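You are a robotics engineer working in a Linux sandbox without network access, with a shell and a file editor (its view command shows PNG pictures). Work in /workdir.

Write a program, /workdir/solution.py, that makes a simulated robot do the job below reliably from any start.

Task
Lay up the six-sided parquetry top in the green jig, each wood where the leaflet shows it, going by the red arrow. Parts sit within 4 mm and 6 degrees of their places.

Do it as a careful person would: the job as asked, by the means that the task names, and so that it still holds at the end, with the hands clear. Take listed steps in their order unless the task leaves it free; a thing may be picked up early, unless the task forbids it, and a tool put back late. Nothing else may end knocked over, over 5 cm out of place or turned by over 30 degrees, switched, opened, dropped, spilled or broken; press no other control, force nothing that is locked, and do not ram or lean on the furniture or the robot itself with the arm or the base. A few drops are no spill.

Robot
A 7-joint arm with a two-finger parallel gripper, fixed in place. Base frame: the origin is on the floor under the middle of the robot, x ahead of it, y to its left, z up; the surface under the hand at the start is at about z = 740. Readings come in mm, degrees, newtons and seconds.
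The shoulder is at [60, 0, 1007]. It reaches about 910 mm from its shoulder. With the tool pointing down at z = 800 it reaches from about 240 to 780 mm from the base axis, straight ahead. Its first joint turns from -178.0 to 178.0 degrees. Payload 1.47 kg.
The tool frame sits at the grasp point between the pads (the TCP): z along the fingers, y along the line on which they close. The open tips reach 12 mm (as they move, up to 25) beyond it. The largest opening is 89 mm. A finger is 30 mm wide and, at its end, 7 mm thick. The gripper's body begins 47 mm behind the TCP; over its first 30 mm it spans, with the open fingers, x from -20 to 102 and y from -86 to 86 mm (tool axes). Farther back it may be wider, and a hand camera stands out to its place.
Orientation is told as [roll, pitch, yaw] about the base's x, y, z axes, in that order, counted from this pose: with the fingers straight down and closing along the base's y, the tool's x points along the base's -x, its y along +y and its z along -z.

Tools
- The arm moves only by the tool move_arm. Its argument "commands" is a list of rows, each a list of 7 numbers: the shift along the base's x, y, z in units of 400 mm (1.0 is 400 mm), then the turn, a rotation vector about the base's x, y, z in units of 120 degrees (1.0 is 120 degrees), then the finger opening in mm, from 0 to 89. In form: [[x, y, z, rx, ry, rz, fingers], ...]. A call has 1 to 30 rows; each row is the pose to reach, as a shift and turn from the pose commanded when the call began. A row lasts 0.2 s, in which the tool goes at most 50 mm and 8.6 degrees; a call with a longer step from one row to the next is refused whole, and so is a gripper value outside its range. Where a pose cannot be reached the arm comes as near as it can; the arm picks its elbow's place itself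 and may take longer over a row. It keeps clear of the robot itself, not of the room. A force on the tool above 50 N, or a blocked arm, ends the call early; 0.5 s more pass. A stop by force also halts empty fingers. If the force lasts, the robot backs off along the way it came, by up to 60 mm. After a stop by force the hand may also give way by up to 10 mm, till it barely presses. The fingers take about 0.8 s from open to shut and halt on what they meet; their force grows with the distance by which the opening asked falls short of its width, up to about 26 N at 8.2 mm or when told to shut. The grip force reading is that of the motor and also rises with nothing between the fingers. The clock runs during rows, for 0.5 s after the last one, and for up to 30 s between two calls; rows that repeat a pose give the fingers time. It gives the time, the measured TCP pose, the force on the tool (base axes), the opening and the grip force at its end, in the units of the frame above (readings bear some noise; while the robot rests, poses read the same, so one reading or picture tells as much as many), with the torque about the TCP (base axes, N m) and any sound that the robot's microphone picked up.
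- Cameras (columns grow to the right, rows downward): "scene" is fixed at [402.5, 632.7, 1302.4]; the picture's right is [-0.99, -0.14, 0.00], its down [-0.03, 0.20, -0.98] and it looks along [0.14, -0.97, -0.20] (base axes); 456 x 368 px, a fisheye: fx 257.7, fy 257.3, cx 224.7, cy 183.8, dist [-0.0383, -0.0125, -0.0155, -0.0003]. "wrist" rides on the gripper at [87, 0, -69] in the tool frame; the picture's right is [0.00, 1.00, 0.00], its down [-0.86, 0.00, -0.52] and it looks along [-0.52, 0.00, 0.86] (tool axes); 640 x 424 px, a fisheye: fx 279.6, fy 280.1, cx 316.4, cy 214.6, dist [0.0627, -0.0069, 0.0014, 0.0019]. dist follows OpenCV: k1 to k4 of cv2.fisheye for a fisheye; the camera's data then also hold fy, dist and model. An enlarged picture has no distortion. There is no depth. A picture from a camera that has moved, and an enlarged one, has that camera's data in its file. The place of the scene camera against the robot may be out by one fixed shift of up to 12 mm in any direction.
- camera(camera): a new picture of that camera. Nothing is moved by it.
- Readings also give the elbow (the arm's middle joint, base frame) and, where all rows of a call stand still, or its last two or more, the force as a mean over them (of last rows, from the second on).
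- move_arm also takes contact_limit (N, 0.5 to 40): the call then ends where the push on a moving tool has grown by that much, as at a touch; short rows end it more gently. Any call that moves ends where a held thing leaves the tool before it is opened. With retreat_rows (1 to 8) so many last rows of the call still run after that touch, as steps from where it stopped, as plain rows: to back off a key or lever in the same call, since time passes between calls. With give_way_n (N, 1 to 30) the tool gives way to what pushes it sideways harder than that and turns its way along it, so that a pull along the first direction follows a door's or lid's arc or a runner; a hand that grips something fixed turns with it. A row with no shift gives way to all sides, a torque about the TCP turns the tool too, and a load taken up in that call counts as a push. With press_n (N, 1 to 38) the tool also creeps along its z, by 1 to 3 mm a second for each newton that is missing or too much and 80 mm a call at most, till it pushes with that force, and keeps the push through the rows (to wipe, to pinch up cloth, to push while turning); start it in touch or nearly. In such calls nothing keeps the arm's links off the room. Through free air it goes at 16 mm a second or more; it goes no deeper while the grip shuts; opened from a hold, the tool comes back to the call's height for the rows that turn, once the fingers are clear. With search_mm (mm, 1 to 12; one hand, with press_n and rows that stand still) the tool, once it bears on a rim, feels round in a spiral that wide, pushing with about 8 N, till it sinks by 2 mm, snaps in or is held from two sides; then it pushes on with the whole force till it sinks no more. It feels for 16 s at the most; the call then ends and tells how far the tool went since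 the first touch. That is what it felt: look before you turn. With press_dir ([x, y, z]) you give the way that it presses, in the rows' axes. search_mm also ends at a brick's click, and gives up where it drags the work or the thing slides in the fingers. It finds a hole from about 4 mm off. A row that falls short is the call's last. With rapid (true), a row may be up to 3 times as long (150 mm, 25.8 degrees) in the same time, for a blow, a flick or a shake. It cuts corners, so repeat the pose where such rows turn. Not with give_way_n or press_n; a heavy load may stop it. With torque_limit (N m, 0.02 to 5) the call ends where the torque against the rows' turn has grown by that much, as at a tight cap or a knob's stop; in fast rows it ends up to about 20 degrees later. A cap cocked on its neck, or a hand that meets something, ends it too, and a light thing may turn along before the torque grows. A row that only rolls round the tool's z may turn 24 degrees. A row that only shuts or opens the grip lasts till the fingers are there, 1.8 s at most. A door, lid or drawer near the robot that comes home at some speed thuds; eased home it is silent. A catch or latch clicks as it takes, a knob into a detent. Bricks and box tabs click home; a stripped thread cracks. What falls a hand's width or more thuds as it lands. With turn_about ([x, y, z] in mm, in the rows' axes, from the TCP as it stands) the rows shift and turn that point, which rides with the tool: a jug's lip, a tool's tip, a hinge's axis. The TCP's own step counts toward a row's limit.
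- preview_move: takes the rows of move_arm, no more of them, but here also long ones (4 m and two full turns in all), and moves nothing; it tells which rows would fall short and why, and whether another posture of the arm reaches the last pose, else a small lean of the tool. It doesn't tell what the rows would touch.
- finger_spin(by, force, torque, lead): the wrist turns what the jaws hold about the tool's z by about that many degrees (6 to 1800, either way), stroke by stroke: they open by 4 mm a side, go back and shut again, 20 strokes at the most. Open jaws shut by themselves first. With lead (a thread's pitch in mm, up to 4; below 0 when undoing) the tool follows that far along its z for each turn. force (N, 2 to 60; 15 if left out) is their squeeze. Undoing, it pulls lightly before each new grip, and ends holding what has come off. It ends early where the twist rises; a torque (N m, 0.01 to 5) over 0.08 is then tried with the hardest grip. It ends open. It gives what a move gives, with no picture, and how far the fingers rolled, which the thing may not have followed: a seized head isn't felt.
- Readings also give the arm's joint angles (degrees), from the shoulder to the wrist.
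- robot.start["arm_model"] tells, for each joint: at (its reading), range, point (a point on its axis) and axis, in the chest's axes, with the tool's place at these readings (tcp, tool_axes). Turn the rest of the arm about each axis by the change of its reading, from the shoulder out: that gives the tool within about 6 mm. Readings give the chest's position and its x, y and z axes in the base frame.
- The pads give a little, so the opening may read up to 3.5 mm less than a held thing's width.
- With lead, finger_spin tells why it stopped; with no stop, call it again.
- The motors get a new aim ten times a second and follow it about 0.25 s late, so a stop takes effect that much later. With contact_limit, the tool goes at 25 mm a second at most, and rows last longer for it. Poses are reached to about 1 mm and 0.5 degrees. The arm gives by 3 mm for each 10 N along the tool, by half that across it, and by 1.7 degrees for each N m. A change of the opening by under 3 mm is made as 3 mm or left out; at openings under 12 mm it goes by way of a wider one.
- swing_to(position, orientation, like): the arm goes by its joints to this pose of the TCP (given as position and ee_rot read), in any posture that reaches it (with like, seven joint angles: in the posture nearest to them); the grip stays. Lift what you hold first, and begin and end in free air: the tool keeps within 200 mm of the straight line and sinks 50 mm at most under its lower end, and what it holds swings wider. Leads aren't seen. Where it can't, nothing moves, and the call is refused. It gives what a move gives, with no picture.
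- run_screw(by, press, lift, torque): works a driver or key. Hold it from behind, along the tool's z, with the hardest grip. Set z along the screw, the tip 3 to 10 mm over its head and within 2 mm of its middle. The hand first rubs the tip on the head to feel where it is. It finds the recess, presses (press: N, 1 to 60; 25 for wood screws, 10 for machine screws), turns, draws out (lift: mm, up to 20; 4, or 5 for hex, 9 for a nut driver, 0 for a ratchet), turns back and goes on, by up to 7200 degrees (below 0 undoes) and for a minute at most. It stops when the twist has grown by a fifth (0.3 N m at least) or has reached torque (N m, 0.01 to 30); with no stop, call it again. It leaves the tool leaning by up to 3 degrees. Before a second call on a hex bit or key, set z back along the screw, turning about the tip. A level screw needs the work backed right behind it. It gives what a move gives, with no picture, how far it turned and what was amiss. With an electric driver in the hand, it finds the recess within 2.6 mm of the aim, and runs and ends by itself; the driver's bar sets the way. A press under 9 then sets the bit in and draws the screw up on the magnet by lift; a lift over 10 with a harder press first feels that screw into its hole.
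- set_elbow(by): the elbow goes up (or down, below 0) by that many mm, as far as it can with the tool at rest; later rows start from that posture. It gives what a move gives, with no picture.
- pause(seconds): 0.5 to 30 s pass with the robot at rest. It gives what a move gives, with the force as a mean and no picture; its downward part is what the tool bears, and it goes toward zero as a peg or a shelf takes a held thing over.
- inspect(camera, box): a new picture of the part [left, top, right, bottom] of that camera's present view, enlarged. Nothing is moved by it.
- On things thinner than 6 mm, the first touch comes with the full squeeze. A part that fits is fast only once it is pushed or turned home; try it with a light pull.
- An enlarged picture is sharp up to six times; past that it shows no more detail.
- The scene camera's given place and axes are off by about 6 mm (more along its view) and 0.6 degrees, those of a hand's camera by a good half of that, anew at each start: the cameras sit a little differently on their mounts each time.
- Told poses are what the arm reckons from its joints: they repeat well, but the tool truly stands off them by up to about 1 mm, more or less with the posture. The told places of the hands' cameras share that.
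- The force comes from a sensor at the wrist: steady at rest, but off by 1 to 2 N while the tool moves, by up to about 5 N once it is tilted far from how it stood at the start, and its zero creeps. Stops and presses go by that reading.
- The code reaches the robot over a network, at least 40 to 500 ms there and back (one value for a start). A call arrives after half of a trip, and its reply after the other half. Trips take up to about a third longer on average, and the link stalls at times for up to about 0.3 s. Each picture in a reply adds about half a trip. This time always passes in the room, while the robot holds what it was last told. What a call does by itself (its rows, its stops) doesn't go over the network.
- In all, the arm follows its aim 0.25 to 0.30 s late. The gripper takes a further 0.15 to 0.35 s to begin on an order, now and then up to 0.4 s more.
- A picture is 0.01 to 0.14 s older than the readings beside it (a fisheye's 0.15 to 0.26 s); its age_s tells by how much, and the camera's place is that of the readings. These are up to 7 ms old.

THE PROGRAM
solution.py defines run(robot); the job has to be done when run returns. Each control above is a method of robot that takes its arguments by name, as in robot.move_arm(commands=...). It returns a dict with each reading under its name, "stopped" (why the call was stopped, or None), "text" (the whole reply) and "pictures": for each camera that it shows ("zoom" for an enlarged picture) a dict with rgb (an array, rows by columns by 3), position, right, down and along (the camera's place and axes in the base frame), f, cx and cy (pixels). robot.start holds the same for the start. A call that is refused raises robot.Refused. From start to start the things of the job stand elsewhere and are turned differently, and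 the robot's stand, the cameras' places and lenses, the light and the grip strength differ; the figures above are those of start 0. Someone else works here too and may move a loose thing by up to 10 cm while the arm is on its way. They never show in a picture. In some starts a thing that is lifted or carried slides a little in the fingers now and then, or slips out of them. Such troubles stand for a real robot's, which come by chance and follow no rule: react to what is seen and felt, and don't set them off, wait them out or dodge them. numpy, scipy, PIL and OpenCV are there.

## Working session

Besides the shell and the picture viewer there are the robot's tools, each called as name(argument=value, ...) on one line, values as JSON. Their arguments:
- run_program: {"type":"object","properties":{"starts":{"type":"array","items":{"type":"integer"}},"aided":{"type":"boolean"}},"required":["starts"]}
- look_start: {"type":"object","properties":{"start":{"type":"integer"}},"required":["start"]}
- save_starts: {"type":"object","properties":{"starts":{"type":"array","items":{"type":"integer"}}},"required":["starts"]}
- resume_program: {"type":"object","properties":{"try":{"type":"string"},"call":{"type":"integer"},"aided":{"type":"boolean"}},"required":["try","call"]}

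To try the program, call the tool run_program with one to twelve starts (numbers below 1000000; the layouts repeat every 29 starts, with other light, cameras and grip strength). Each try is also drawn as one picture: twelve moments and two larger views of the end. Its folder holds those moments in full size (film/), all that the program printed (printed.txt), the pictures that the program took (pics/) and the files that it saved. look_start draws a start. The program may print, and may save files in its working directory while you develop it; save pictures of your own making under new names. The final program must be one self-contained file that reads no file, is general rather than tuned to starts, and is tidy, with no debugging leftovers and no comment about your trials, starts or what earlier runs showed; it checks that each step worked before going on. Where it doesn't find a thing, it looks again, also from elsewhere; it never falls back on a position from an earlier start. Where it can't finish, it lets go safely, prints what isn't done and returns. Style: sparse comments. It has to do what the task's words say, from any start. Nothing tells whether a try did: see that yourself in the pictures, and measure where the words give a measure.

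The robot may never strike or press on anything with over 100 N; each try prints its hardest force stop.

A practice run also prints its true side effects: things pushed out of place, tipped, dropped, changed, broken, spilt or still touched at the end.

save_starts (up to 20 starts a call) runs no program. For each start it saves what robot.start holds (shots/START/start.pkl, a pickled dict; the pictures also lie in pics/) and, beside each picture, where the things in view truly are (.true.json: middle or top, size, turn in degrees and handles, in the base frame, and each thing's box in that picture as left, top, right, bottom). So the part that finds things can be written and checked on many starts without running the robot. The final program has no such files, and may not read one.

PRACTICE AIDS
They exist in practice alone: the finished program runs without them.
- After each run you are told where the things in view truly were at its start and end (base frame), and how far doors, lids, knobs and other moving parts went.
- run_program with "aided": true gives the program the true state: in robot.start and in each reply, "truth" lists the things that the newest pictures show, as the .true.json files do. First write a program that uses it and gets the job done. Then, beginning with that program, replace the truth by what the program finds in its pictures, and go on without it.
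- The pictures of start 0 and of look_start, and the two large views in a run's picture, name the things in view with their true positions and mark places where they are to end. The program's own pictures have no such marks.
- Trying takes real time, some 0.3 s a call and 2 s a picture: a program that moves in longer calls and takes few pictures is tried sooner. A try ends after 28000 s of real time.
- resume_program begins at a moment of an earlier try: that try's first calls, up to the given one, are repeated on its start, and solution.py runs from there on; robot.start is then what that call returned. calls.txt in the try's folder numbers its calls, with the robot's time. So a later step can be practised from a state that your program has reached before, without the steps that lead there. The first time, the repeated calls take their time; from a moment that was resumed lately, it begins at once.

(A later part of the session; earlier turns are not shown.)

run_program(starts=[2948,2949,2950,2951,2952,2953,2954,2955,2956,2957,2965,2976])

```text
start 2948: the program ran to its end; ended at 825 s after 465 calls; force stops 0; side effects: none; picture: runs/026_start2948/film.png
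truly, at the start (base frame, mm): mitred border strip middle [673.0, 304.0, 750.0], turned -93.0 degrees; mitred border strip middle [767.0, 348.0, 750.0], turned 63.0 degrees; mitred border strip middle [732.0, 525.0, 750.0], turned -29.0 degrees; mitred border strip middle [503.0, -130.0, 750.0], turned 101.0 degrees; mitred border strip middle [732.0, -158.0, 750.0], turned 158.0 degrees; mitred border strip middle [811.0, -284.0, 750.0], turned -65.0 degrees; maple lozenge middle [505.0, 446.0, 750.0], turned 34.0 degrees; maple lozenge middle [784.0, 91.0, 750.0], turned -63.0 degrees; maple lozenge middle [420.0, -164.0, 750.0], turned 74.0 degrees; maple lozenge middle [530.0, 307.0, 750.0], turned -43.0 degrees; cherry lozenge middle [602.0, -231.0, 750.0], turned -111.0 degrees; cherry lozenge middle [609.0, -70.0, 750.0], turned 112.0 degrees; cherry lozenge middle [413.0, -58.0, 750.0], turned 17.0 degrees; cherry lozenge middle [403.0, 319.0, 750.0], turned 72.0 degrees; walnut lozenge middle [619.0, 431.0, 750.0], turned -16.0 degrees; walnut lozenge middle [746.0, -13.0, 750.0], turned 121.0 degrees
truly, at the end (base frame, mm): mitred border strip middle [575.0, 190.0, 759.0], turned -180.0 degrees; mitred border strip middle [498.0, 55.0, 759.0], turned -60.0 degrees; mitred border strip middle [652.0, 55.0, 759.0], turned 60.0 degrees; mitred border strip middle [652.0, 145.0, 759.0], turned 120.0 degrees; mitred border strip middle [498.0, 145.0, 759.0], turned -120.0 degrees; mitred border strip middle [575.0, 11.0, 759.0], turned 0.0 degrees; maple lozenge middle [507.0, 100.0, 759.0], turned -91.0 degrees; maple lozenge middle [643.0, 100.0, 759.0], turned -90.0 degrees; maple lozenge middle [575.0, 62.0, 759.0], turned 90.0 degrees; maple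 lozenge middle [575.0, 139.0, 759.0], turned -89.0 degrees; cherry lozenge middle [609.0, 119.0, 759.0], turned 30.0 degrees; cherry lozenge middle [541.0, 160.0, 759.0], turned -150.0 degrees; cherry lozenge middle [541.0, 81.0, 759.0], turned 31.0 degrees; cherry lozenge middle [610.0, 41.0, 759.0], turned 30.0 degrees; walnut lozenge middle [610.0, 81.0, 759.0], turned -30.0 degrees; walnut lozenge middle [541.0, 41.0, 759.0], turned 150.0 degrees

start 2949: the program ran to its end; ended at 887 s after 553 calls; force stops 0; side effects: none; picture: runs/026_start2949/film.png
truly, at the start (base frame, mm): mitred border strip middle [654.0, 283.0, 750.0], turned 106.0 degrees; mitred border strip middle [578.0, 140.0, 750.0], turned 106.0 degrees; mitred border strip middle [323.0, 413.0, 750.0], turned -157.0 degrees; mitred border strip middle [633.0, 5.0, 750.0], turned -90.0 degrees; mitred border strip middle [634.0, -214.0, 750.0], turned 63.0 degrees; mitred border strip middle [522.0, -184.0, 750.0], turned -88.0 degrees; maple lozenge middle [343.0, 266.0, 750.0], turned 19.0 degrees; maple lozenge middle [532.0, 281.0, 750.0], turned -141.0 degrees; maple lozenge middle [259.0, -328.0, 750.0], turned -48.0 degrees; maple lozenge middle [438.0, 360.0, 750.0], turned 94.0 degrees; cherry lozenge middle [576.0, -355.0, 750.0], turned -77.0 degrees; cherry lozenge middle [282.0, -181.0, 750.0], turned -80.0 degrees; cherry lozenge middle [469.0, -316.0, 750.0], turned 11.0 degrees; cherry lozenge middle [410.0, 182.0, 750.0], turned 10.0 degrees; walnut lozenge middle [249.0, 214.0, 750.0], turned -108.0 degrees; walnut lozenge middle [428.0, -456.0, 750.0], turned 33.0 degrees
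truly, at the end (base frame, mm): mitred border strip middle [348.0, 45.0, 759.0], turned -120.0 degrees; mitred border strip middle [503.0, -44.0, 759.0], turned 60.0 degrees; mitred border strip middle [502.0, 45.0, 759.0], turned 120.0 degrees; mitred border strip middle [425.0, 90.0, 759.0], turned -180.0 degrees; mitred border strip middle [425.0, -89.0, 759.0], turned 0.0 degrees; mitred border strip middle [348.0, -45.0, 759.0], turned -60.0 degrees; maple lozenge middle [426.0, -39.0, 759.0], turned -90.0 degrees; maple lozenge middle [357.0, 1.0, 759.0], turned 90.0 degrees; maple lozenge middle [425.0, 40.0, 759.0], turned -90.0 degrees; maple lozenge middle [493.0, 0.0, 759.0], turned 90.0 degrees; cherry lozenge middle [458.0, -59.0, 759.0], turned 30.0 degrees; cherry lozenge middle [390.0, 59.0, 759.0], turned 30.0 degrees; cherry lozenge middle [458.0, 20.0, 759.0], turned 29.0 degrees; cherry lozenge middle [391.0, -19.0, 759.0], turned 30.0 degrees; walnut lozenge middle [460.0, 59.0, 759.0], turned 150.0 degrees; walnut lozenge middle [459.0, -19.0, 759.0], turned 150.0 degrees

start 2950: the program ran to its end; ended at 841 s after 547 calls; force stops 0; side effects: none; picture: runs/026_start2950/film.png
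truly, at the start (base frame, mm): mitred border strip middle [717.0, 168.0, 750.0], turned -67.0 degrees; mitred border strip middle [628.0, 63.0, 750.0], turned -180.0 degrees; mitred border strip middle [554.0, 266.0, 750.0], turned -5.0 degrees; mitred border strip middle [654.0, -141.0, 750.0], turned -63.0 degrees; mitred border strip middle [601.0, -401.0, 750.0], turned -87.0 degrees; mitred border strip middle [714.0, -535.0, 750.0], turned -143.0 degrees; maple lozenge middle [338.0, 78.0, 750.0], turned -128.0 degrees; maple lozenge middle [516.0, 30.0, 750.0], turned 5.0 degrees; maple lozenge middle [415.0, -516.0, 750.0], turned -5.0 degrees; maple lozenge middle [445.0, 174.0, 750.0], turned 79.0 degrees; cherry lozenge middle [545.0, -564.0, 750.0], turned -101.0 degrees; cherry lozenge middle [311.0, -402.0, 750.0], turned 130.0 degrees; cherry lozenge middle [457.0, -423.0, 750.0], turned 103.0 degrees; cherry lozenge middle [425.0, 46.0, 750.0], turned -77.0 degrees; walnut lozenge middle [293.0, -123.0, 750.0], turned -47.0 degrees; walnut lozenge middle [422.0, -323.0, 750.0], turned -87.0 degrees
truly, at the end (base frame, mm): mitred border strip middle [476.0, -61.0, 759.0], turned 180.0 degrees; mitred border strip middle [553.0, -105.0, 759.0], turned 120.0 degrees; mitred border strip middle [398.0, -195.0, 759.0], turned -60.0 degrees; mitred border strip middle [475.0, -239.0, 759.0], turned 0.0 degrees; mitred border strip middle [552.0, -195.0, 759.0], turned 60.0 degrees; mitred border strip middle [398.0, -105.0, 759.0], turned -120.0 degrees; maple lozenge middle [475.0, -188.0, 759.0], turned 90.0 degrees; maple lozenge middle [543.0, -150.0, 759.0], turned -90.0 degrees; maple lozenge middle [407.0, -150.0, 759.0], turned -90.0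 degrees; maple lozenge middle [475.0, -111.0, 759.0], turned 90.0 degrees; cherry lozenge middle [441.0, -169.0, 759.0], turned 30.0 degrees; cherry lozenge middle [440.0, -92.0, 759.0], turned -150.0 degrees; cherry lozenge middle [509.0, -208.0, 759.0], turned -151.0 degrees; cherry lozenge middle [510.0, -131.0, 759.0], turned 30.0 degrees; walnut lozenge middle [510.0, -169.0, 759.0], turned -30.0 degrees; walnut lozenge middle [509.0, -92.0, 759.0], turned -30.0 degrees

start 2951: the program ran to its end; ended at 872 s after 485 calls; force stops 0; side effects: none; picture: runs/026_start2951/film.png
truly, at the start (base frame, mm): mitred border strip middle [713.0, -30.0, 750.0], turned -94.0 degrees; mitred border strip middle [651.0, 386.0, 750.0], turned -85.0 degrees; mitred border strip middle [669.0, 536.0, 750.0], turned -20.0 degrees; mitred border strip middle [609.0, -130.0, 750.0], turned -94.0 degrees; mitred border strip middle [561.0, -299.0, 750.0], turned 119.0 degrees; mitred border strip middle [808.0, -198.0, 750.0], turned 89.0 degrees; maple lozenge middle [462.0, 401.0, 750.0], turned -125.0 degrees; maple lozenge middle [374.0, 259.0, 750.0], turned 133.0 degrees; maple lozenge middle [343.0, -246.0, 750.0], turned -13.0 degrees; maple lozenge middle [572.0, 311.0, 750.0], turned -150.0 degrees; cherry lozenge middle [346.0, 121.0, 750.0], turned -95.0 degrees; cherry lozenge middle [446.0, -204.0, 750.0], turned 91.0 degrees; cherry lozenge middle [402.0, -332.0, 750.0], turned -83.0 degrees; cherry lozenge middle [715.0, 184.0, 750.0], turned 130.0 degrees; walnut lozenge middle [368.0, 377.0, 750.0], turned -101.0 degrees; walnut lozenge middle [711.0, -181.0, 750.0], turned -14.0 degrees
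truly, at the end (base frame, mm): mitred border strip middle [447.0, 144.0, 759.0], turned -120.0 degrees; mitred border strip middle [526.0, 190.0, 759.0], turned -180.0 degrees; mitred border strip middle [602.0, 56.0, 759.0], turned 60.0 degrees; mitred border strip middle [447.0, 56.0, 759.0], turned -60.0 degrees; mitred border strip middle [602.0, 145.0, 759.0], turned 120.0 degrees; mitred border strip middle [525.0, 11.0, 759.0], turned 180.0 degrees; maple lozenge middle [593.0, 100.0, 759.0], turned -90.0 degrees; maple lozenge middle [525.0, 140.0, 759.0], turned 89.0 degrees; maple lozenge middle [525.0, 62.0, 759.0], turned -90.0 degrees; maple lozenge middle [457.0, 101.0, 759.0], turned 90.0 degrees; cherry lozenge middle [559.0, 41.0, 759.0], turned -150.0 degrees; cherry lozenge middle [558.0, 120.0, 759.0], turned -150.0 degrees; cherry lozenge middle [490.0, 81.0, 759.0], turned 30.0 degrees; cherry lozenge middle [491.0, 159.0, 759.0], turned -151.0 degrees; walnut lozenge middle [492.0, 42.0, 759.0], turned 150.0 degrees; walnut lozenge middle [492.0, 120.0, 759.0], turned -31.0 degrees

start 2952: the program ran to its end; ended at 986 s after 536 calls; force stops 0; side effects: none; picture: runs/026_start2952/film.png
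truly, at the start (base frame, mm): mitred border strip middle [430.0, 479.0, 750.0], turned -21.0 degrees; mitred border strip middle [562.0, 490.0, 750.0], turned -93.0 degrees; mitred border strip middle [622.0, 553.0, 750.0], turned 111.0 degrees; mitred border strip middle [550.0, 64.0, 750.0], turned 8.0 degrees; mitred border strip middle [750.0, 3.0, 750.0], turned 53.0 degrees; mitred border strip middle [551.0, -18.0, 750.0], turned 165.0 degrees; maple lozenge middle [351.0, 575.0, 750.0], turned 95.0 degrees; maple lozenge middle [604.0, 374.0, 750.0], turned -29.0 degrees; maple lozenge middle [276.0, -52.0, 750.0], turned -76.0 degrees; maple lozenge middle [370.0, 679.0, 750.0], turned -75.0 degrees; cherry lozenge middle [430.0, -5.0, 750.0], turned 99.0 degrees; cherry lozenge middle [354.0, -160.0, 750.0], turned -89.0 degrees; cherry lozenge middle [241.0, 196.0, 750.0], turned 38.0 degrees; cherry lozenge middle [280.0, 480.0, 750.0], turned 148.0 degrees; walnut lozenge middle [246.0, 341.0, 750.0], turned -73.0 degrees; walnut lozenge middle [413.0, 100.0, 750.0], turned 79.0 degrees
truly, at the end (base frame, mm): mitred border strip middle [502.0, 255.0, 759.0], turned 60.0 degrees; mitred border strip middle [348.0, 345.0, 759.0], turned -120.0 degrees; mitred border strip middle [348.0, 256.0, 759.0], turned -60.0 degrees; mitred border strip middle [425.0, 211.0, 759.0], turned 0.0 degrees; mitred border strip middle [502.0, 345.0, 759.0], turned 120.0 degrees; mitred border strip middle [425.0, 390.0, 759.0], turned -180.0 degrees; maple lozenge middle [425.0, 262.0, 759.0], turned 90.0 degrees; maple lozenge middle [424.0, 339.0, 759.0], turned 90.0 degrees; maple lozenge middle [357.0, 300.0, 759.0], turned 90.0 degrees; maple lozenge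 middle [493.0, 300.0, 759.0], turned -90.0 degrees; cherry lozenge middle [391.0, 281.0, 759.0], turned -150.0 degrees; cherry lozenge middle [459.0, 321.0, 759.0], turned 29.0 degrees; cherry lozenge middle [391.0, 359.0, 759.0], turned 30.0 degrees; cherry lozenge middle [459.0, 242.0, 759.0], turned -150.0 degrees; walnut lozenge middle [392.0, 242.0, 759.0], turned 150.0 degrees; walnut lozenge middle [458.0, 359.0, 759.0], turned 149.0 degrees

start 2953: the program ran to its end; ended at 846 s after 476 calls; force stops 0; side effects: none; picture: runs/026_start2953/film.png
truly, at the start (base frame, mm): mitred border strip middle [272.0, 654.0, 750.0], turned 67.0 degrees; mitred border strip middle [407.0, 587.0, 750.0], turned -157.0 degrees; mitred border strip middle [203.0, 747.0, 750.0], turned -90.0 degrees; mitred border strip middle [766.0, 336.0, 750.0], turned -47.0 degrees; mitred border strip middle [689.0, 291.0, 750.0], turned 133.0 degrees; mitred border strip middle [780.0, 96.0, 750.0], turned -27.0 degrees; maple lozenge middle [265.0, 441.0, 750.0], turned -138.0 degrees; maple lozenge middle [314.0, 530.0, 750.0], turned -35.0 degrees; maple lozenge middle [642.0, -62.0, 750.0], turned -105.0 degrees; maple lozenge middle [516.0, 540.0, 750.0], turned -63.0 degrees; cherry lozenge middle [673.0, 183.0, 750.0], turned -62.0 degrees; cherry lozenge middle [576.0, 88.0, 750.0], turned -73.0 degrees; cherry lozenge middle [698.0, 7.0, 750.0], turned -41.0 degrees; cherry lozenge middle [193.0, 579.0, 750.0], turned -30.0 degrees; walnut lozenge middle [105.0, 477.0, 750.0], turned -163.0 degrees; walnut lozenge middle [615.0, 451.0, 750.0], turned -74.0 degrees
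truly, at the end (base frame, mm): mitred border strip middle [419.0, 285.0, 759.0], turned -15.0 degrees; mitred border strip middle [465.0, 458.0, 759.0], turned 165.0 degrees; mitred border strip middle [528.0, 395.0, 759.0], turned 105.0 degrees; mitred border strip middle [356.0, 348.0, 759.0], turned -75.0 degrees; mitred border strip middle [380.0, 435.0, 759.0], turned -135.0 degrees; mitred border strip middle [505.0, 308.0, 759.0], turned 45.0 degrees; maple lozenge middle [470.0, 344.0, 759.0], turned 135.0 degrees; maple lozenge middle [491.0, 419.0, 759.0], turned -45.0 degrees; maple lozenge middle [415.0, 400.0, 759.0], turned -45.0 degrees; maple lozenge middle [394.0, 323.0, 759.0], turned -45.0 degrees; cherry lozenge middle [377.0, 389.0, 759.0], turned -104.0 degrees; cherry lozenge middle [508.0, 354.0, 759.0], turned -105.0 degrees; cherry lozenge middle [432.0, 334.0, 759.0], turned 75.0 degrees; cherry lozenge middle [452.0, 409.0, 759.0], turned 75.0 degrees; walnut lozenge middle [424.0, 437.0, 759.0], turned -165.0 degrees; walnut lozenge middle [405.0, 362.0, 759.0], turned -165.0 degrees

start 2954: the program ran to its end; ended at 1030 s after 545 calls; force stops 0; side effects: none; picture: runs/026_start2954/film.png
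truly, at the start (base frame, mm): mitred border strip middle [418.0, 274.0, 750.0], turned 79.0 degrees; mitred border strip middle [701.0, 278.0, 750.0], turned 65.0 degrees; mitred border strip middle [329.0, 339.0, 750.0], turned 126.0 degrees; mitred border strip middle [644.0, -240.0, 750.0], turned -61.0 degrees; mitred border strip middle [647.0, -130.0, 750.0], turned -31.0 degrees; mitred border strip middle [549.0, -430.0, 750.0], turned -88.0 degrees; maple lozenge middle [726.0, 434.0, 750.0], turned -96.0 degrees; maple lozenge middle [639.0, -16.0, 750.0], turned -112.0 degrees; maple lozenge middle [348.0, -216.0, 750.0], turned 99.0 degrees; maple lozenge middle [370.0, 451.0, 750.0], turned 5.0 degrees; cherry lozenge middle [522.0, -279.0, 750.0], turned 158.0 degrees; cherry lozenge middle [275.0, -34.0, 750.0], turned 109.0 degrees; cherry lozenge middle [422.0, -312.0, 750.0], turned -85.0 degrees; cherry lozenge middle [667.0, 129.0, 750.0], turned 67.0 degrees; walnut lozenge middle [290.0, 228.0, 750.0], turned 40.0 degrees; walnut lozenge middle [309.0, -321.0, 750.0], turned 112.0 degrees
truly, at the end (base frame, mm): mitred border strip middle [475.0, -39.0, 759.0], turned 0.0 degrees; mitred border strip middle [398.0, 96.0, 759.0], turned -120.0 degrees; mitred border strip middle [398.0, 6.0, 759.0], turned -60.0 degrees; mitred border strip middle [553.0, 95.0, 759.0], turned 120.0 degrees; mitred border strip middle [552.0, 6.0, 759.0], turned 60.0 degrees; mitred border strip middle [475.0, 140.0, 759.0], turned -180.0 degrees; maple lozenge middle [408.0, 50.0, 759.0], turned -90.0 degrees; maple lozenge middle [543.0, 50.0, 759.0], turned -90.0 degrees; maple lozenge middle [476.0, 90.0, 759.0], turned 90.0 degrees; maple lozenge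 middle [476.0, 12.0, 759.0], turned -91.0 degrees; cherry lozenge middle [442.0, 108.0, 759.0], turned -150.0 degrees; cherry lozenge middle [509.0, -9.0, 759.0], turned -150.0 degrees; cherry lozenge middle [510.0, 70.0, 759.0], turned 30.0 degrees; cherry lozenge middle [441.0, 31.0, 759.0], turned 30.0 degrees; walnut lozenge middle [510.0, 109.0, 759.0], turned -30.0 degrees; walnut lozenge middle [509.0, 31.0, 759.0], turned 150.0 degrees

start 2955: the program ran to its end; ended at 1128 s after 599 calls; force stops 0; side effects: none; picture: runs/026_start2955/film.png
truly, at the start (base frame, mm): mitred border strip middle [338.0, 567.0, 750.0], turned 98.0 degrees; mitred border strip middle [395.0, 615.0, 750.0], turned -43.0 degrees; mitred border strip middle [340.0, 771.0, 750.0], turned -41.0 degrees; mitred border strip middle [582.0, 247.0, 750.0], turned -37.0 degrees; mitred border strip middle [715.0, 322.0, 750.0], turned 178.0 degrees; mitred border strip middle [755.0, 78.0, 750.0], turned 85.0 degrees; maple lozenge middle [467.0, 633.0, 750.0], turned -27.0 degrees; maple lozenge middle [594.0, 475.0, 750.0], turned -13.0 degrees; maple lozenge middle [638.0, -36.0, 750.0], turned -140.0 degrees; maple lozenge middle [279.0, 689.0, 750.0], turned -16.0 degrees; cherry lozenge middle [569.0, 175.0, 750.0], turned -46.0 degrees; cherry lozenge middle [475.0, 153.0, 750.0], turned -147.0 degrees; cherry lozenge middle [551.0, 77.0, 750.0], turned -180.0 degrees; cherry lozenge middle [72.0, 599.0, 750.0], turned -144.0 degrees; walnut lozenge middle [218.0, 437.0, 750.0], turned -154.0 degrees; walnut lozenge middle [870.0, 303.0, 750.0], turned -104.0 degrees
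truly, at the end (base frame, mm): mitred border strip middle [506.0, 308.0, 759.0], turned 45.0 degrees; mitred border strip middle [465.0, 458.0, 759.0], turned 165.0 degrees; mitred border strip middle [356.0, 348.0, 759.0], turned -75.0 degrees; mitred border strip middle [419.0, 285.0, 759.0], turned -15.0 degrees; mitred border strip middle [379.0, 435.0, 759.0], turned -135.0 degrees; mitred border strip middle [528.0, 395.0, 759.0], turned 105.0 degrees; maple lozenge middle [394.0, 324.0, 759.0], turned -45.0 degrees; maple lozenge middle [415.0, 399.0, 759.0], turned -45.0 degrees; maple lozenge middle [470.0, 344.0, 759.0], turned -45.0 degrees; maple lozenge middle [490.0, 419.0, 759.0], turned -45.0 degrees; cherry lozenge middle [453.0, 409.0, 759.0], turned 75.0 degrees; cherry lozenge middle [508.0, 354.0, 759.0], turned -105.0 degrees; cherry lozenge middle [432.0, 334.0, 759.0], turned -105.0 degrees; cherry lozenge middle [377.0, 389.0, 759.0], turned -105.0 degrees; walnut lozenge middle [480.0, 381.0, 759.0], turned -165.0 degrees; walnut lozenge middle [406.0, 362.0, 759.0], turned -165.0 degrees

start 2956: the program ran to its end; ended at 904 s after 469 calls; force stops 0; side effects: none; picture: runs/026_start2956/film.png
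truly, at the start (base frame, mm): mitred border strip middle [607.0, 245.0, 750.0], turned 5.0 degrees; mitred border strip middle [678.0, 367.0, 750.0], turned 28.0 degrees; mitred border strip middle [538.0, 505.0, 750.0], turned 179.0 degrees; mitred border strip middle [520.0, -156.0, 750.0], turned -86.0 degrees; mitred border strip middle [614.0, -5.0, 750.0], turned -134.0 degrees; mitred border strip middle [618.0, -155.0, 750.0], turned 53.0 degrees; maple lozenge middle [360.0, 382.0, 750.0], turned -73.0 degrees; maple lozenge middle [596.0, 133.0, 750.0], turned 90.0 degrees; maple lozenge middle [267.0, -142.0, 750.0], turned 89.0 degrees; maple lozenge middle [500.0, 407.0, 750.0], turned 120.0 degrees; cherry lozenge middle [370.0, -205.0, 750.0], turned -150.0 degrees; cherry lozenge middle [251.0, -4.0, 750.0], turned -108.0 degrees; cherry lozenge middle [604.0, -267.0, 750.0], turned -73.0 degrees; cherry lozenge middle [380.0, 504.0, 750.0], turned -178.0 degrees; walnut lozenge middle [359.0, 250.0, 750.0], turned 40.0 degrees; walnut lozenge middle [463.0, -109.0, 750.0], turned -93.0 degrees
truly, at the end (base frame, mm): mitred border strip middle [503.0, 56.0, 759.0], turned 60.0 degrees; mitred border strip middle [347.0, 144.0, 759.0], turned -120.0 degrees; mitred border strip middle [425.0, 190.0, 759.0], turned -180.0 degrees; mitred border strip middle [348.0, 55.0, 759.0], turned -60.0 degrees; mitred border strip middle [502.0, 145.0, 759.0], turned 120.0 degrees; mitred border strip middle [425.0, 11.0, 759.0], turned 0.0 degrees; maple lozenge middle [426.0, 61.0, 759.0], turned -90.0 degrees; maple lozenge middle [493.0, 100.0, 759.0], turned 90.0 degrees; maple lozenge middle [425.0, 140.0, 759.0], turned 90.0 degrees; maple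 lozenge middle [357.0, 100.0, 759.0], turned 90.0 degrees; cherry lozenge middle [459.0, 41.0, 759.0], turned -151.0 degrees; cherry lozenge middle [391.0, 160.0, 759.0], turned 30.0 degrees; cherry lozenge middle [391.0, 81.0, 759.0], turned 30.0 degrees; cherry lozenge middle [459.0, 120.0, 759.0], turned -150.0 degrees; walnut lozenge middle [392.0, 42.0, 759.0], turned -31.0 degrees; walnut lozenge middle [459.0, 159.0, 759.0], turned -31.0 degrees

start 2957: the program ran to its end; ended at 748 s after 467 calls; force stops 0; side effects: none; picture: runs/026_start2957/film.png
truly, at the start (base frame, mm): mitred border strip middle [60.0, 737.0, 750.0], turned -72.0 degrees; mitred border strip middle [416.0, 596.0, 750.0], turned -47.0 degrees; mitred border strip middle [3.0, 569.0, 750.0], turned -103.0 degrees; mitred border strip middle [513.0, 496.0, 750.0], turned -44.0 degrees; mitred border strip middle [613.0, 352.0, 750.0], turned -58.0 degrees; mitred border strip middle [736.0, 270.0, 750.0], turned -66.0 degrees; maple lozenge middle [257.0, 689.0, 750.0], turned -132.0 degrees; maple lozenge middle [242.0, 554.0, 750.0], turned 137.0 degrees; maple lozenge middle [231.0, 230.0, 750.0], turned 141.0 degrees; maple lozenge middle [170.0, 623.0, 750.0], turned -180.0 degrees; cherry lozenge middle [664.0, 114.0, 750.0], turned -15.0 degrees; cherry lozenge middle [478.0, 45.0, 750.0], turned -115.0 degrees; cherry lozenge middle [447.0, 180.0, 750.0], turned -145.0 degrees; cherry lozenge middle [201.0, 447.0, 750.0], turned -139.0 degrees; walnut lozenge middle [116.0, 371.0, 750.0], turned 177.0 degrees; walnut lozenge middle [535.0, 278.0, 750.0], turned 109.0 degrees
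truly, at the end (base frame, mm): mitred border strip middle [458.0, 394.0, 759.0], turned 105.0 degrees; mitred border strip middle [308.0, 435.0, 759.0], turned -135.0 degrees; mitred border strip middle [394.0, 458.0, 759.0], turned 165.0 degrees; mitred border strip middle [348.0, 285.0, 759.0], turned -15.0 degrees; mitred border strip middle [285.0, 348.0, 759.0], turned -75.0 degrees; mitred border strip middle [435.0, 309.0, 759.0], turned 45.0 degrees; maple lozenge middle [323.0, 324.0, 759.0], turned 135.0 degrees; maple lozenge middle [344.0, 399.0, 759.0], turned 134.0 degrees; maple lozenge middle [399.0, 343.0, 759.0], turned 135.0 degrees; maple lozenge middle [419.0, 419.0, 759.0], turned 136.0 degrees; cherry lozenge middle [381.0, 409.0, 759.0], turned 75.0 degrees; cherry lozenge middle [437.0, 354.0, 759.0], turned -104.0 degrees; cherry lozenge middle [306.0, 388.0, 759.0], turned -105.0 degrees; cherry lozenge middle [361.0, 334.0, 759.0], turned -105.0 degrees; walnut lozenge middle [334.0, 361.0, 759.0], turned -165.0 degrees; walnut lozenge middle [409.0, 382.0, 759.0], turned -164.0 degrees

start 2965: the program ran to its end; ended at 813 s after 497 calls; force stops 0; side effects: none; picture: runs/026_start2965/film.png
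truly, at the start (base frame, mm): mitred border strip middle [489.0, 531.0, 750.0], turned -24.0 degrees; mitred border strip middle [276.0, 571.0, 750.0], turned -138.0 degrees; mitred border strip middle [134.0, 704.0, 750.0], turned -121.0 degrees; mitred border strip middle [768.0, 8.0, 750.0], turned -33.0 degrees; mitred border strip middle [602.0, 415.0, 750.0], turned -29.0 degrees; mitred border strip middle [752.0, 235.0, 750.0], turned -155.0 degrees; maple lozenge middle [49.0, 566.0, 750.0], turned 5.0 degrees; maple lozenge middle [348.0, 496.0, 750.0], turned -170.0 degrees; maple lozenge middle [488.0, 6.0, 750.0], turned -1.0 degrees; maple lozenge middle [205.0, 659.0, 750.0], turned -167.0 degrees; cherry lozenge middle [629.0, 163.0, 750.0], turned -157.0 degrees; cherry lozenge middle [666.0, -39.0, 750.0], turned -25.0 degrees; cherry lozenge middle [577.0, 59.0, 750.0], turned -42.0 degrees; cherry lozenge middle [407.0, 762.0, 750.0], turned 58.0 degrees; walnut lozenge middle [209.0, 411.0, 750.0], turned -28.0 degrees; walnut lozenge middle [613.0, 289.0, 750.0], turned 126.0 degrees
truly, at the end (base frame, mm): mitred border strip middle [383.0, 250.0, 759.0], turned -15.0 degrees; mitred border strip middle [430.0, 422.0, 759.0], turned 165.0 degrees; mitred border strip middle [344.0, 399.0, 759.0], turned -135.0 degrees; mitred border strip middle [493.0, 359.0, 759.0], turned 105.0 degrees; mitred border strip middle [470.0, 272.0, 759.0], turned 45.0 degrees; mitred border strip middle [320.0, 313.0, 759.0], turned -75.0 degrees; maple lozenge middle [379.0, 363.0, 759.0], turned -45.0 degrees; maple lozenge middle [358.0, 288.0, 759.0], turned 135.0 degrees; maple lozenge middle [434.0, 309.0, 759.0], turned -44.0 degrees; maple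 lozenge middle [455.0, 384.0, 759.0], turned 135.0 degrees; cherry lozenge middle [396.0, 298.0, 759.0], turned -105.0 degrees; cherry lozenge middle [417.0, 374.0, 759.0], turned 75.0 degrees; cherry lozenge middle [341.0, 353.0, 759.0], turned 76.0 degrees; cherry lozenge middle [472.0, 319.0, 759.0], turned 76.0 degrees; walnut lozenge middle [425.0, 271.0, 759.0], turned 14.0 degrees; walnut lozenge middle [443.0, 346.0, 759.0], turned 16.0 degrees

start 2976: the program ran to its end; ended at 781 s after 481 calls; force stops 0; side effects: none; picture: runs/026_start2976/film.png
truly, at the start (base frame, mm): mitred border strip middle [627.0, 441.0, 750.0], turned -34.0 degrees; mitred border strip middle [321.0, 621.0, 750.0], turned 28.0 degrees; mitred border strip middle [92.0, 682.0, 750.0], turned 5.0 degrees; mitred border strip middle [800.0, 199.0, 750.0], turned -149.0 degrees; mitred border strip middle [667.0, 305.0, 750.0], turned 153.0 degrees; mitred border strip middle [767.0, 361.0, 750.0], turned -162.0 degrees; maple lozenge middle [178.0, 525.0, 750.0], turned -49.0 degrees; maple lozenge middle [313.0, 792.0, 750.0], turned -104.0 degrees; maple lozenge middle [594.0, 31.0, 750.0], turned 39.0 degrees; maple lozenge middle [170.0, 812.0, 750.0], turned 13.0 degrees; cherry lozenge middle [677.0, 97.0, 750.0], turned -105.0 degrees; cherry lozenge middle [422.0, 165.0, 750.0], turned 130.0 degrees; cherry lozenge middle [501.0, 97.0, 750.0], turned -159.0 degrees; cherry lozenge middle [219.0, 742.0, 750.0], turned -126.0 degrees; walnut lozenge middle [338.0, 232.0, 750.0], turned -15.0 degrees; walnut lozenge middle [628.0, 210.0, 750.0], turned -70.0 degrees
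truly, at the end (base frame, mm): mitred border strip middle [343.0, 470.0, 759.0], turned -135.0 degrees; mitred border strip middle [384.0, 320.0, 759.0], turned -15.0 degrees; mitred border strip middle [470.0, 343.0, 759.0], turned 45.0 degrees; mitred border strip middle [320.0, 384.0, 759.0], turned -75.0 degrees; mitred border strip middle [430.0, 493.0, 759.0], turned 165.0 degrees; mitred border strip middle [493.0, 430.0, 759.0], turned 105.0 degrees; maple lozenge middle [434.0, 379.0, 759.0], turned -45.0 degrees; maple lozenge middle [359.0, 358.0, 759.0], turned -45.0 degrees; maple lozenge middle [380.0, 434.0, 759.0], turned -45.0 degrees; maple lozenge middle [455.0, 455.0, 759.0], turned -45.0 degrees; cherry lozenge middle [472.0, 389.0, 759.0], turned -105.0 degrees; cherry lozenge middle [397.0, 369.0, 759.0], turned 75.0 degrees; cherry lozenge middle [417.0, 444.0, 759.0], turned -105.0 degrees; cherry lozenge middle [341.0, 424.0, 759.0], turned -105.0 degrees; walnut lozenge middle [424.0, 342.0, 759.0], turned 15.0 degrees; walnut lozenge middle [445.0, 418.0, 759.0], turned 15.0 degrees
```

```bash
cd /workdir && ls && ls dev && cat dev/last.py dev/seq.py dev/zzz.py && python3 dev/last.py 026 && python3 dev/seq.py 026
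```

```text
__pycache__
build.sh
dev
ev.sh
lg.sh
pics
runs
shots
solution.py
src
src_bak_final0
src_bak_final1
src_bak_final2
src_bak_final3
start0
cal007.pkl
cast.py
cast2.py
chaos.py
ed.py
falls.py
far.py
fin.py
final_v1.py
final_v2.py
final_v3.py
g2.py
grain.py
held_011.pkl
held_012.pkl
held_013.pkl
held_014.pkl
last.py
load.py
m1.py
meas.py
mk_stray.py
mk_top.py
mkfinal.py
occ.pkl
occ1.py
occ2.py
q1.py
q3.py
q5.py
rec.py
rel.py
seq.py
sp1.py
st1.py
st2.py
st3.py
stray_012.pkl
stray_013.pkl
t1.py
t10.py
t11.py
t12.py
t13.py
t14.py
t15.py
t16.py
t17.py
t18.py
t19.py
t2.py
t20.py
t21.py
t22.py
t23.py
t24.py
t25.py
t26.py
t27.py
t28.py
t29.py
t3.py
t30.py
t31.py
t32.py
t33.py
t34.py
t4.py
t5.py
t6.py
t7.py
t8.py
t9.py
tid.py
tones_a.pkl
top.pkl
v1.py
x1.py
x2.py
x3.py
x4.py
x5.py
x6.py
xlib.py
zzz.py
import glob,sys,cv2,numpy as np,re
ims=[]
for d in sorted(glob.glob('/workdir/runs/'+sys.argv[1]+'*')):
    z=max(glob.glob(d+'/pics/*_zoom.png'),key=lambda p:int(re.search(r'(\d+)_zoom',p)[1]))
    im=cv2.imread(z); s=400/max(im.shape[:2]); im=cv2.resize(im,None,fx=s,fy=s,interpolation=cv2.INTER_AREA)
    c=np.zeros((400,400,3),np.uint8); c[:im.shape[0],:im.shape[1]]=im
    cv2.putText(c,d.split('start')[-1],(4,18),0,0.6,(0,255,255),2); ims.append(c)
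while len(ims)%4: ims.append(np.zeros_like(ims[0]))
cv2.imwrite('/tmp/a.png',np.vstack([np.hstack(ims[i:i+4]) for i in range(0,len(ims),4)]))
import glob,sys,re
for d in sorted(glob.glob('/workdir/runs/'+sys.argv[1]+'*')):
    P=sorted(glob.glob(d+'/pics/*.png'),key=lambda p:int(re.search(r'/(\d+)_\w+\.png',p)[1]))
    print(d[-4:],''.join(p.split('_')[-1][0] for p in P))
import glob,sys,cv2,numpy as np,re
ims=[]
def tile(p,lab):
    im=cv2.imread(p); s=320/max(im.shape[:2]); im=cv2.resize(im,None,fx=s,fy=s,interpolation=cv2.INTER_AREA)
    c=np.zeros((320,320,3),np.uint8); c[:im.shape[0],:im.shape[1]]=im
    cv2.putText(c,lab,(4,18),0,0.55,(0,255,255),2); return c
for d in sorted(glob.glob('/workdir/runs/'+sys.argv[1]+'*')):
    ps=sorted(glob.glob(d+'/pics/*.png'),key=lambda p:(int(re.search(r'/(\d+)_\w+.png',p)[1]),p))
    s=''.join(p.split('_')[-1][0] for p in ps)
    for m in re.finditer('zzz',s[14:]):
        i=m.start()+14
        for j in (i-1,i,i+2):
            ims.append(tile(ps[j],d.split('start')[-1]+' '+ps[j].split('/')[-1][:-4]))
while len(ims)%6: ims.append(np.zeros_like(ims[0]))
rows=[np.hstack(ims[i:i+6]) for i in range(0,len(ims),6)]
cv2.imwrite('/tmp/b.png',np.vstack(rows[:4]))
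if rows[4:]: cv2.imwrite('/tmp/c.png',np.vstack(rows[4:]))
print(len(rows))
2948 swwzzzzzzzzwzwwwwwwzwzwzwzwzwzwwwzwzwwwzwzwwzzzwwwzwzwzwzwzwzwzwzwwwzwzwzwzwzwzwzwzwzwzwzwzwzwzwzwzwzwz
2949 swwzzzzzzzzwzwwwwwwzwzwzwzwzzzwzwzwzwzwzwzwzwzwzwzwzwzwzwzwzwzwzwzwzwzwzwzwzwzwzwzwzwzwzwzwzwzwzwzwzwzwzwzwzwzwzwzwzwzwzwzwzwz
2950 swwzzzzzzzzwzwwwwwwzwzwzzzzwzwzwzwzwzwzwzwzwzwzwzwzwzwzwzwzwzwzwwwzwzwzwzwzwzwzwzwzwzwzwzwzwzwzwzwwwzwzwzwzwzwzwzwzwwwzwz
2951 swwzzzzzzzzwzwwwwwwzwzwzwzwzwzwzwzwwwzzzwwzwzwwwzwzwzwzwzwzwzwzwzwzwzwzwzwzwzwzwzwzwzwzwzwzwzwzwzwzwzwzwzwz
2952 swwzzzzzzzzwzwwwwwwzwzwzwzwzwzwzwzwzwzwwwzwzwzwzwzwzwwwzwzwwwzwzwzwzwzwzwzwzwzwzwzwzwzwzwzwzwzwzwzwzwzwzwzwzwzwwwzwz
2953 swwzzzzzzzzwzwwwwwwzwzwzwzwzwzwwwzwzwzwwwzwzwwwzwzwzwzwzwzwzwzwzwzwzwzwzwzwzwzwzwzwzwzwzwzwzwzwzwzwzwzwzwz
2954 swwzzzzzzzzwzwwwwwwzzzwzzwzwzwzwzwzwzwzwzwzwzwzwzwzwzwzwzwzwzwzwzwzwzwwwzwzwzwzwzwzzzwzwzwzwzwzwzwzwwwzwzwzwzwzwzwzwzwzwzwz
2955 swwzzzzzzzzwzwwwwwwzwzwzzzwzwzwzwzwzwzwzwwwzwzwwwwwzwzwzwzwzwzwzwzwzwzwzwwwzzzwzwzwzwzwzwzwzwzwzwzwzwzwzwzwzwzwzwzwzwzwzwzwzwzwwwzwz
2956 swwzzzzzzzzwzwwwwwwzwzwzwzwzwzwzzzwzwzwzwzwzwzwzwzwzwzwzwzwzwzwzwzwzwzwzwzwzwzwwzwzwzwzwzwzwzzzwzwzwzwzwzwzwz
2957 swwzzzzzzzzwzwwwwwwzwzwzwzwzwzwzwzwwwzwzwwwzwzwzwzwzwzwzwzwzwzwzwzwzwzwzwzwzwzwzwzwzwzwzwzwzwzwzwzwzwzwz
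2965 swwzzzzzzzzwzwwwwwwzwzwzwzwzwzwzwzwzwzwzwwwzwzwzwzwzwzwzwzwzwzwzwzwzwzzzwzwzwzwzwzwzzzwzwzwzwwwwzwzwzwzwzwzwzwzwzwz
2976 swwzzzzzzzzwzwwwwwwzwzwzwzwzwzwwzwzwzwwwzwzwwwzwzwzwzwzwzwwwzwzwwwzwzwzwzwzwzwzwzwwwzwzwzwzwzwzwzwzwzwz
```

View /tmp/a.png

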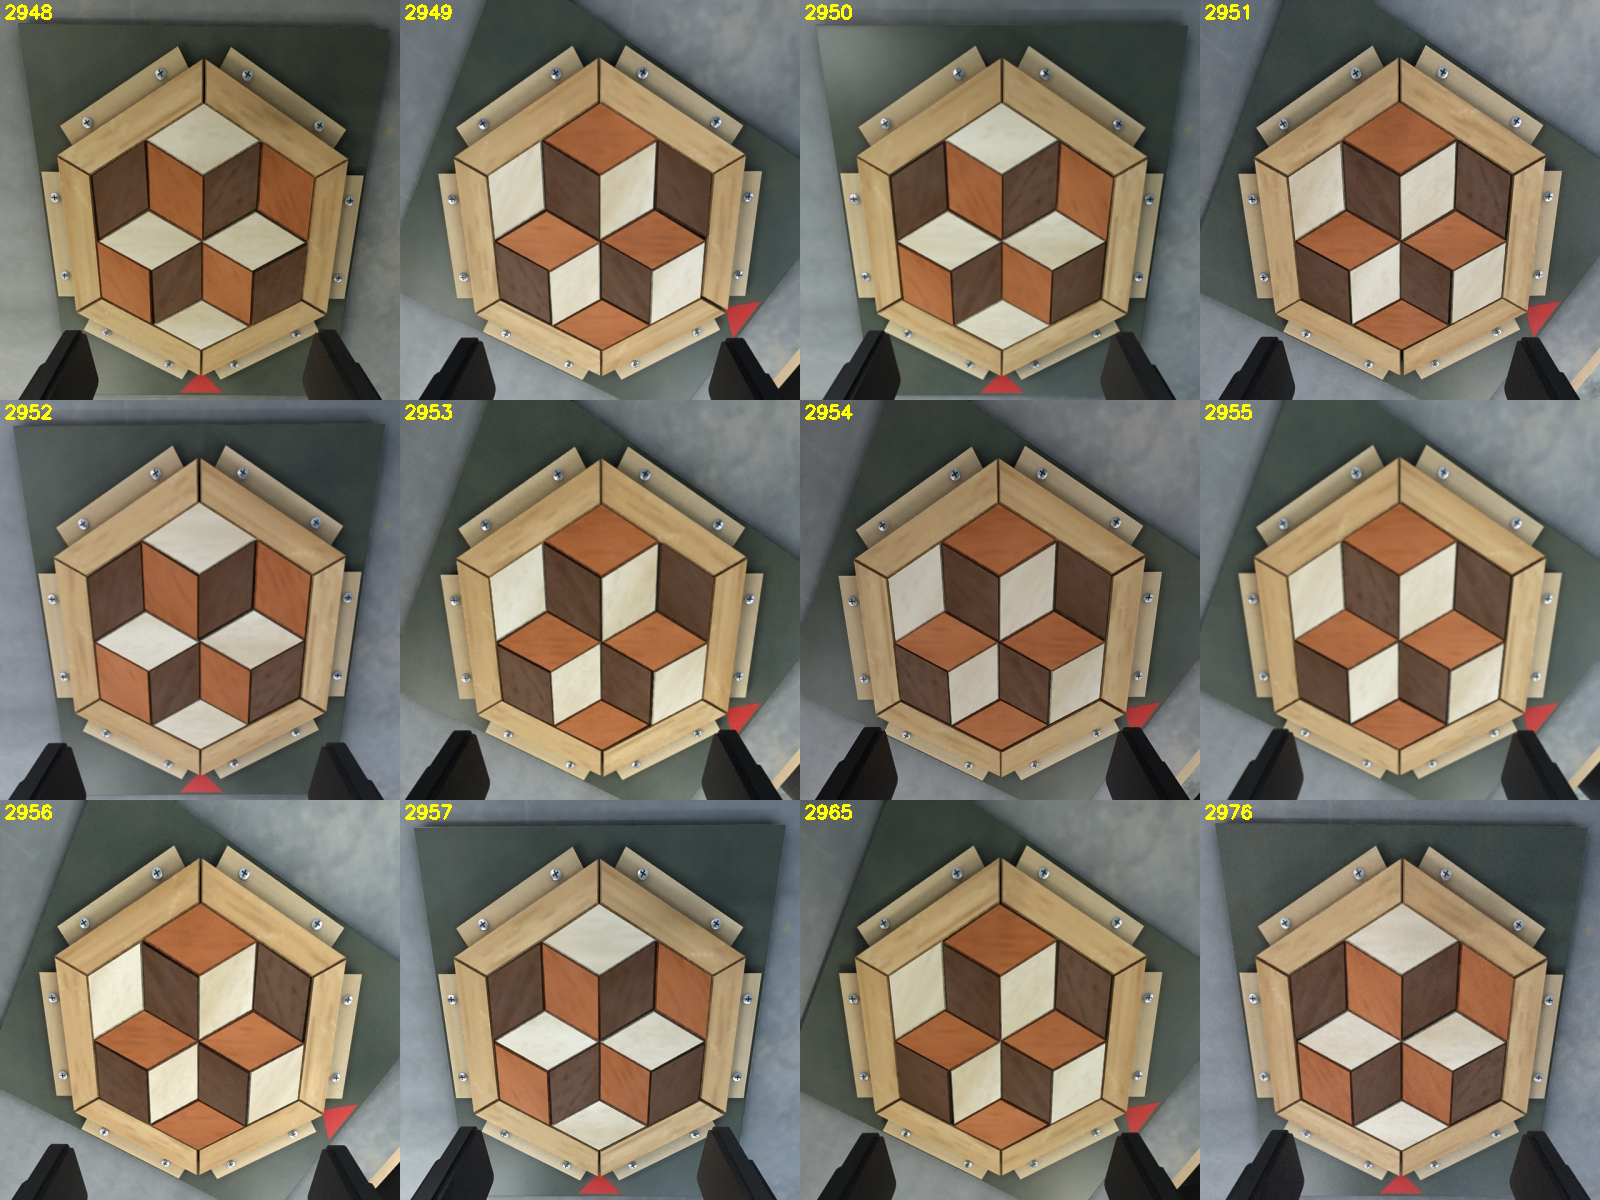

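```bash
cd /workdir && python3 dev/zzz.py 026; ls runs/026*2951* runs/026*2951*/pics | head -150; cat runs/026*2951*/printed.txt
```

```text
6
runs/026_start2951:
calls.txt
film
film.png
pics
printed.txt
solution.py

runs/026_start2951/pics:
000_scene.json
000_scene.png
000_wrist.json
000_wrist.png
002_wrist.json
002_wrist.png
009_zoom.json
009_zoom.png
011_zoom.json
011_zoom.png
014_zoom.json
014_zoom.png
016_zoom.json
016_zoom.png
019_zoom.json
019_zoom.png
021_zoom.json
021_zoom.png
024_zoom.json
024_zoom.png
027_zoom.json
027_zoom.png
030_wrist.json
030_wrist.png
031_zoom.json
031_zoom.png
039_wrist.json
039_wrist.png
041_wrist.json
041_wrist.png
044_wrist.json
044_wrist.png
046_wrist.json
046_wrist.png
049_wrist.json
049_wrist.png
052_wrist.json
052_wrist.png
061_zoom.json
061_zoom.png
062_wrist.json
062_wrist.png
075_zoom.json
075_zoom.png
077_wrist.json
077_wrist.png
086_zoom.json
086_zoom.png
087_wrist.json
087_wrist.png
099_zoom.json
099_zoom.png
102_wrist.json
102_wrist.png
110_zoom.json
110_zoom.png
111_wrist.json
111_wrist.png
123_zoom.json
123_zoom.png
125_wrist.json
125_wrist.png
133_zoom.json
133_zoom.png
134_wrist.json
134_wrist.png
146_zoom.json
146_zoom.png
148_wrist.json
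148_wrist.png
158_wrist.json
158_wrist.png
173_wrist.json
173_wrist.png
175_zoom.json
175_zoom.png
177_zoom.json
177_zoom.png
179_zoom.json
179_zoom.png
194_wrist.json
194_wrist.png
196_wrist.json
196_wrist.png
204_zoom.json
204_zoom.png
205_wrist.json
205_wrist.png
216_zoom.json
216_zoom.png
218_wrist.json
218_wrist.png
226_wrist.json
226_wrist.png
228_wrist.json
228_wrist.png
236_zoom.json
236_zoom.png
237_wrist.json
237_wrist.png
247_zoom.json
247_zoom.png
250_wrist.json
250_wrist.png
257_zoom.json
257_zoom.png
258_wrist.json
258_wrist.png
268_zoom.json
268_zoom.png
270_wrist.json
270_wrist.png
278_zoom.json
278_zoom.png
279_wrist.json
279_wrist.png
288_zoom.json
288_zoom.png
290_wrist.json
290_wrist.png
299_zoom.json
299_zoom.png
300_wrist.json
300_wrist.png
311_zoom.json
311_zoom.png
313_wrist.json
313_wrist.png
320_zoom.json
320_zoom.png
321_wrist.json
321_wrist.png
332_zoom.json
332_zoom.png
334_wrist.json
334_wrist.png
341_zoom.json
341_zoom.png
342_wrist.json
342_wrist.png
353_zoom.json
```

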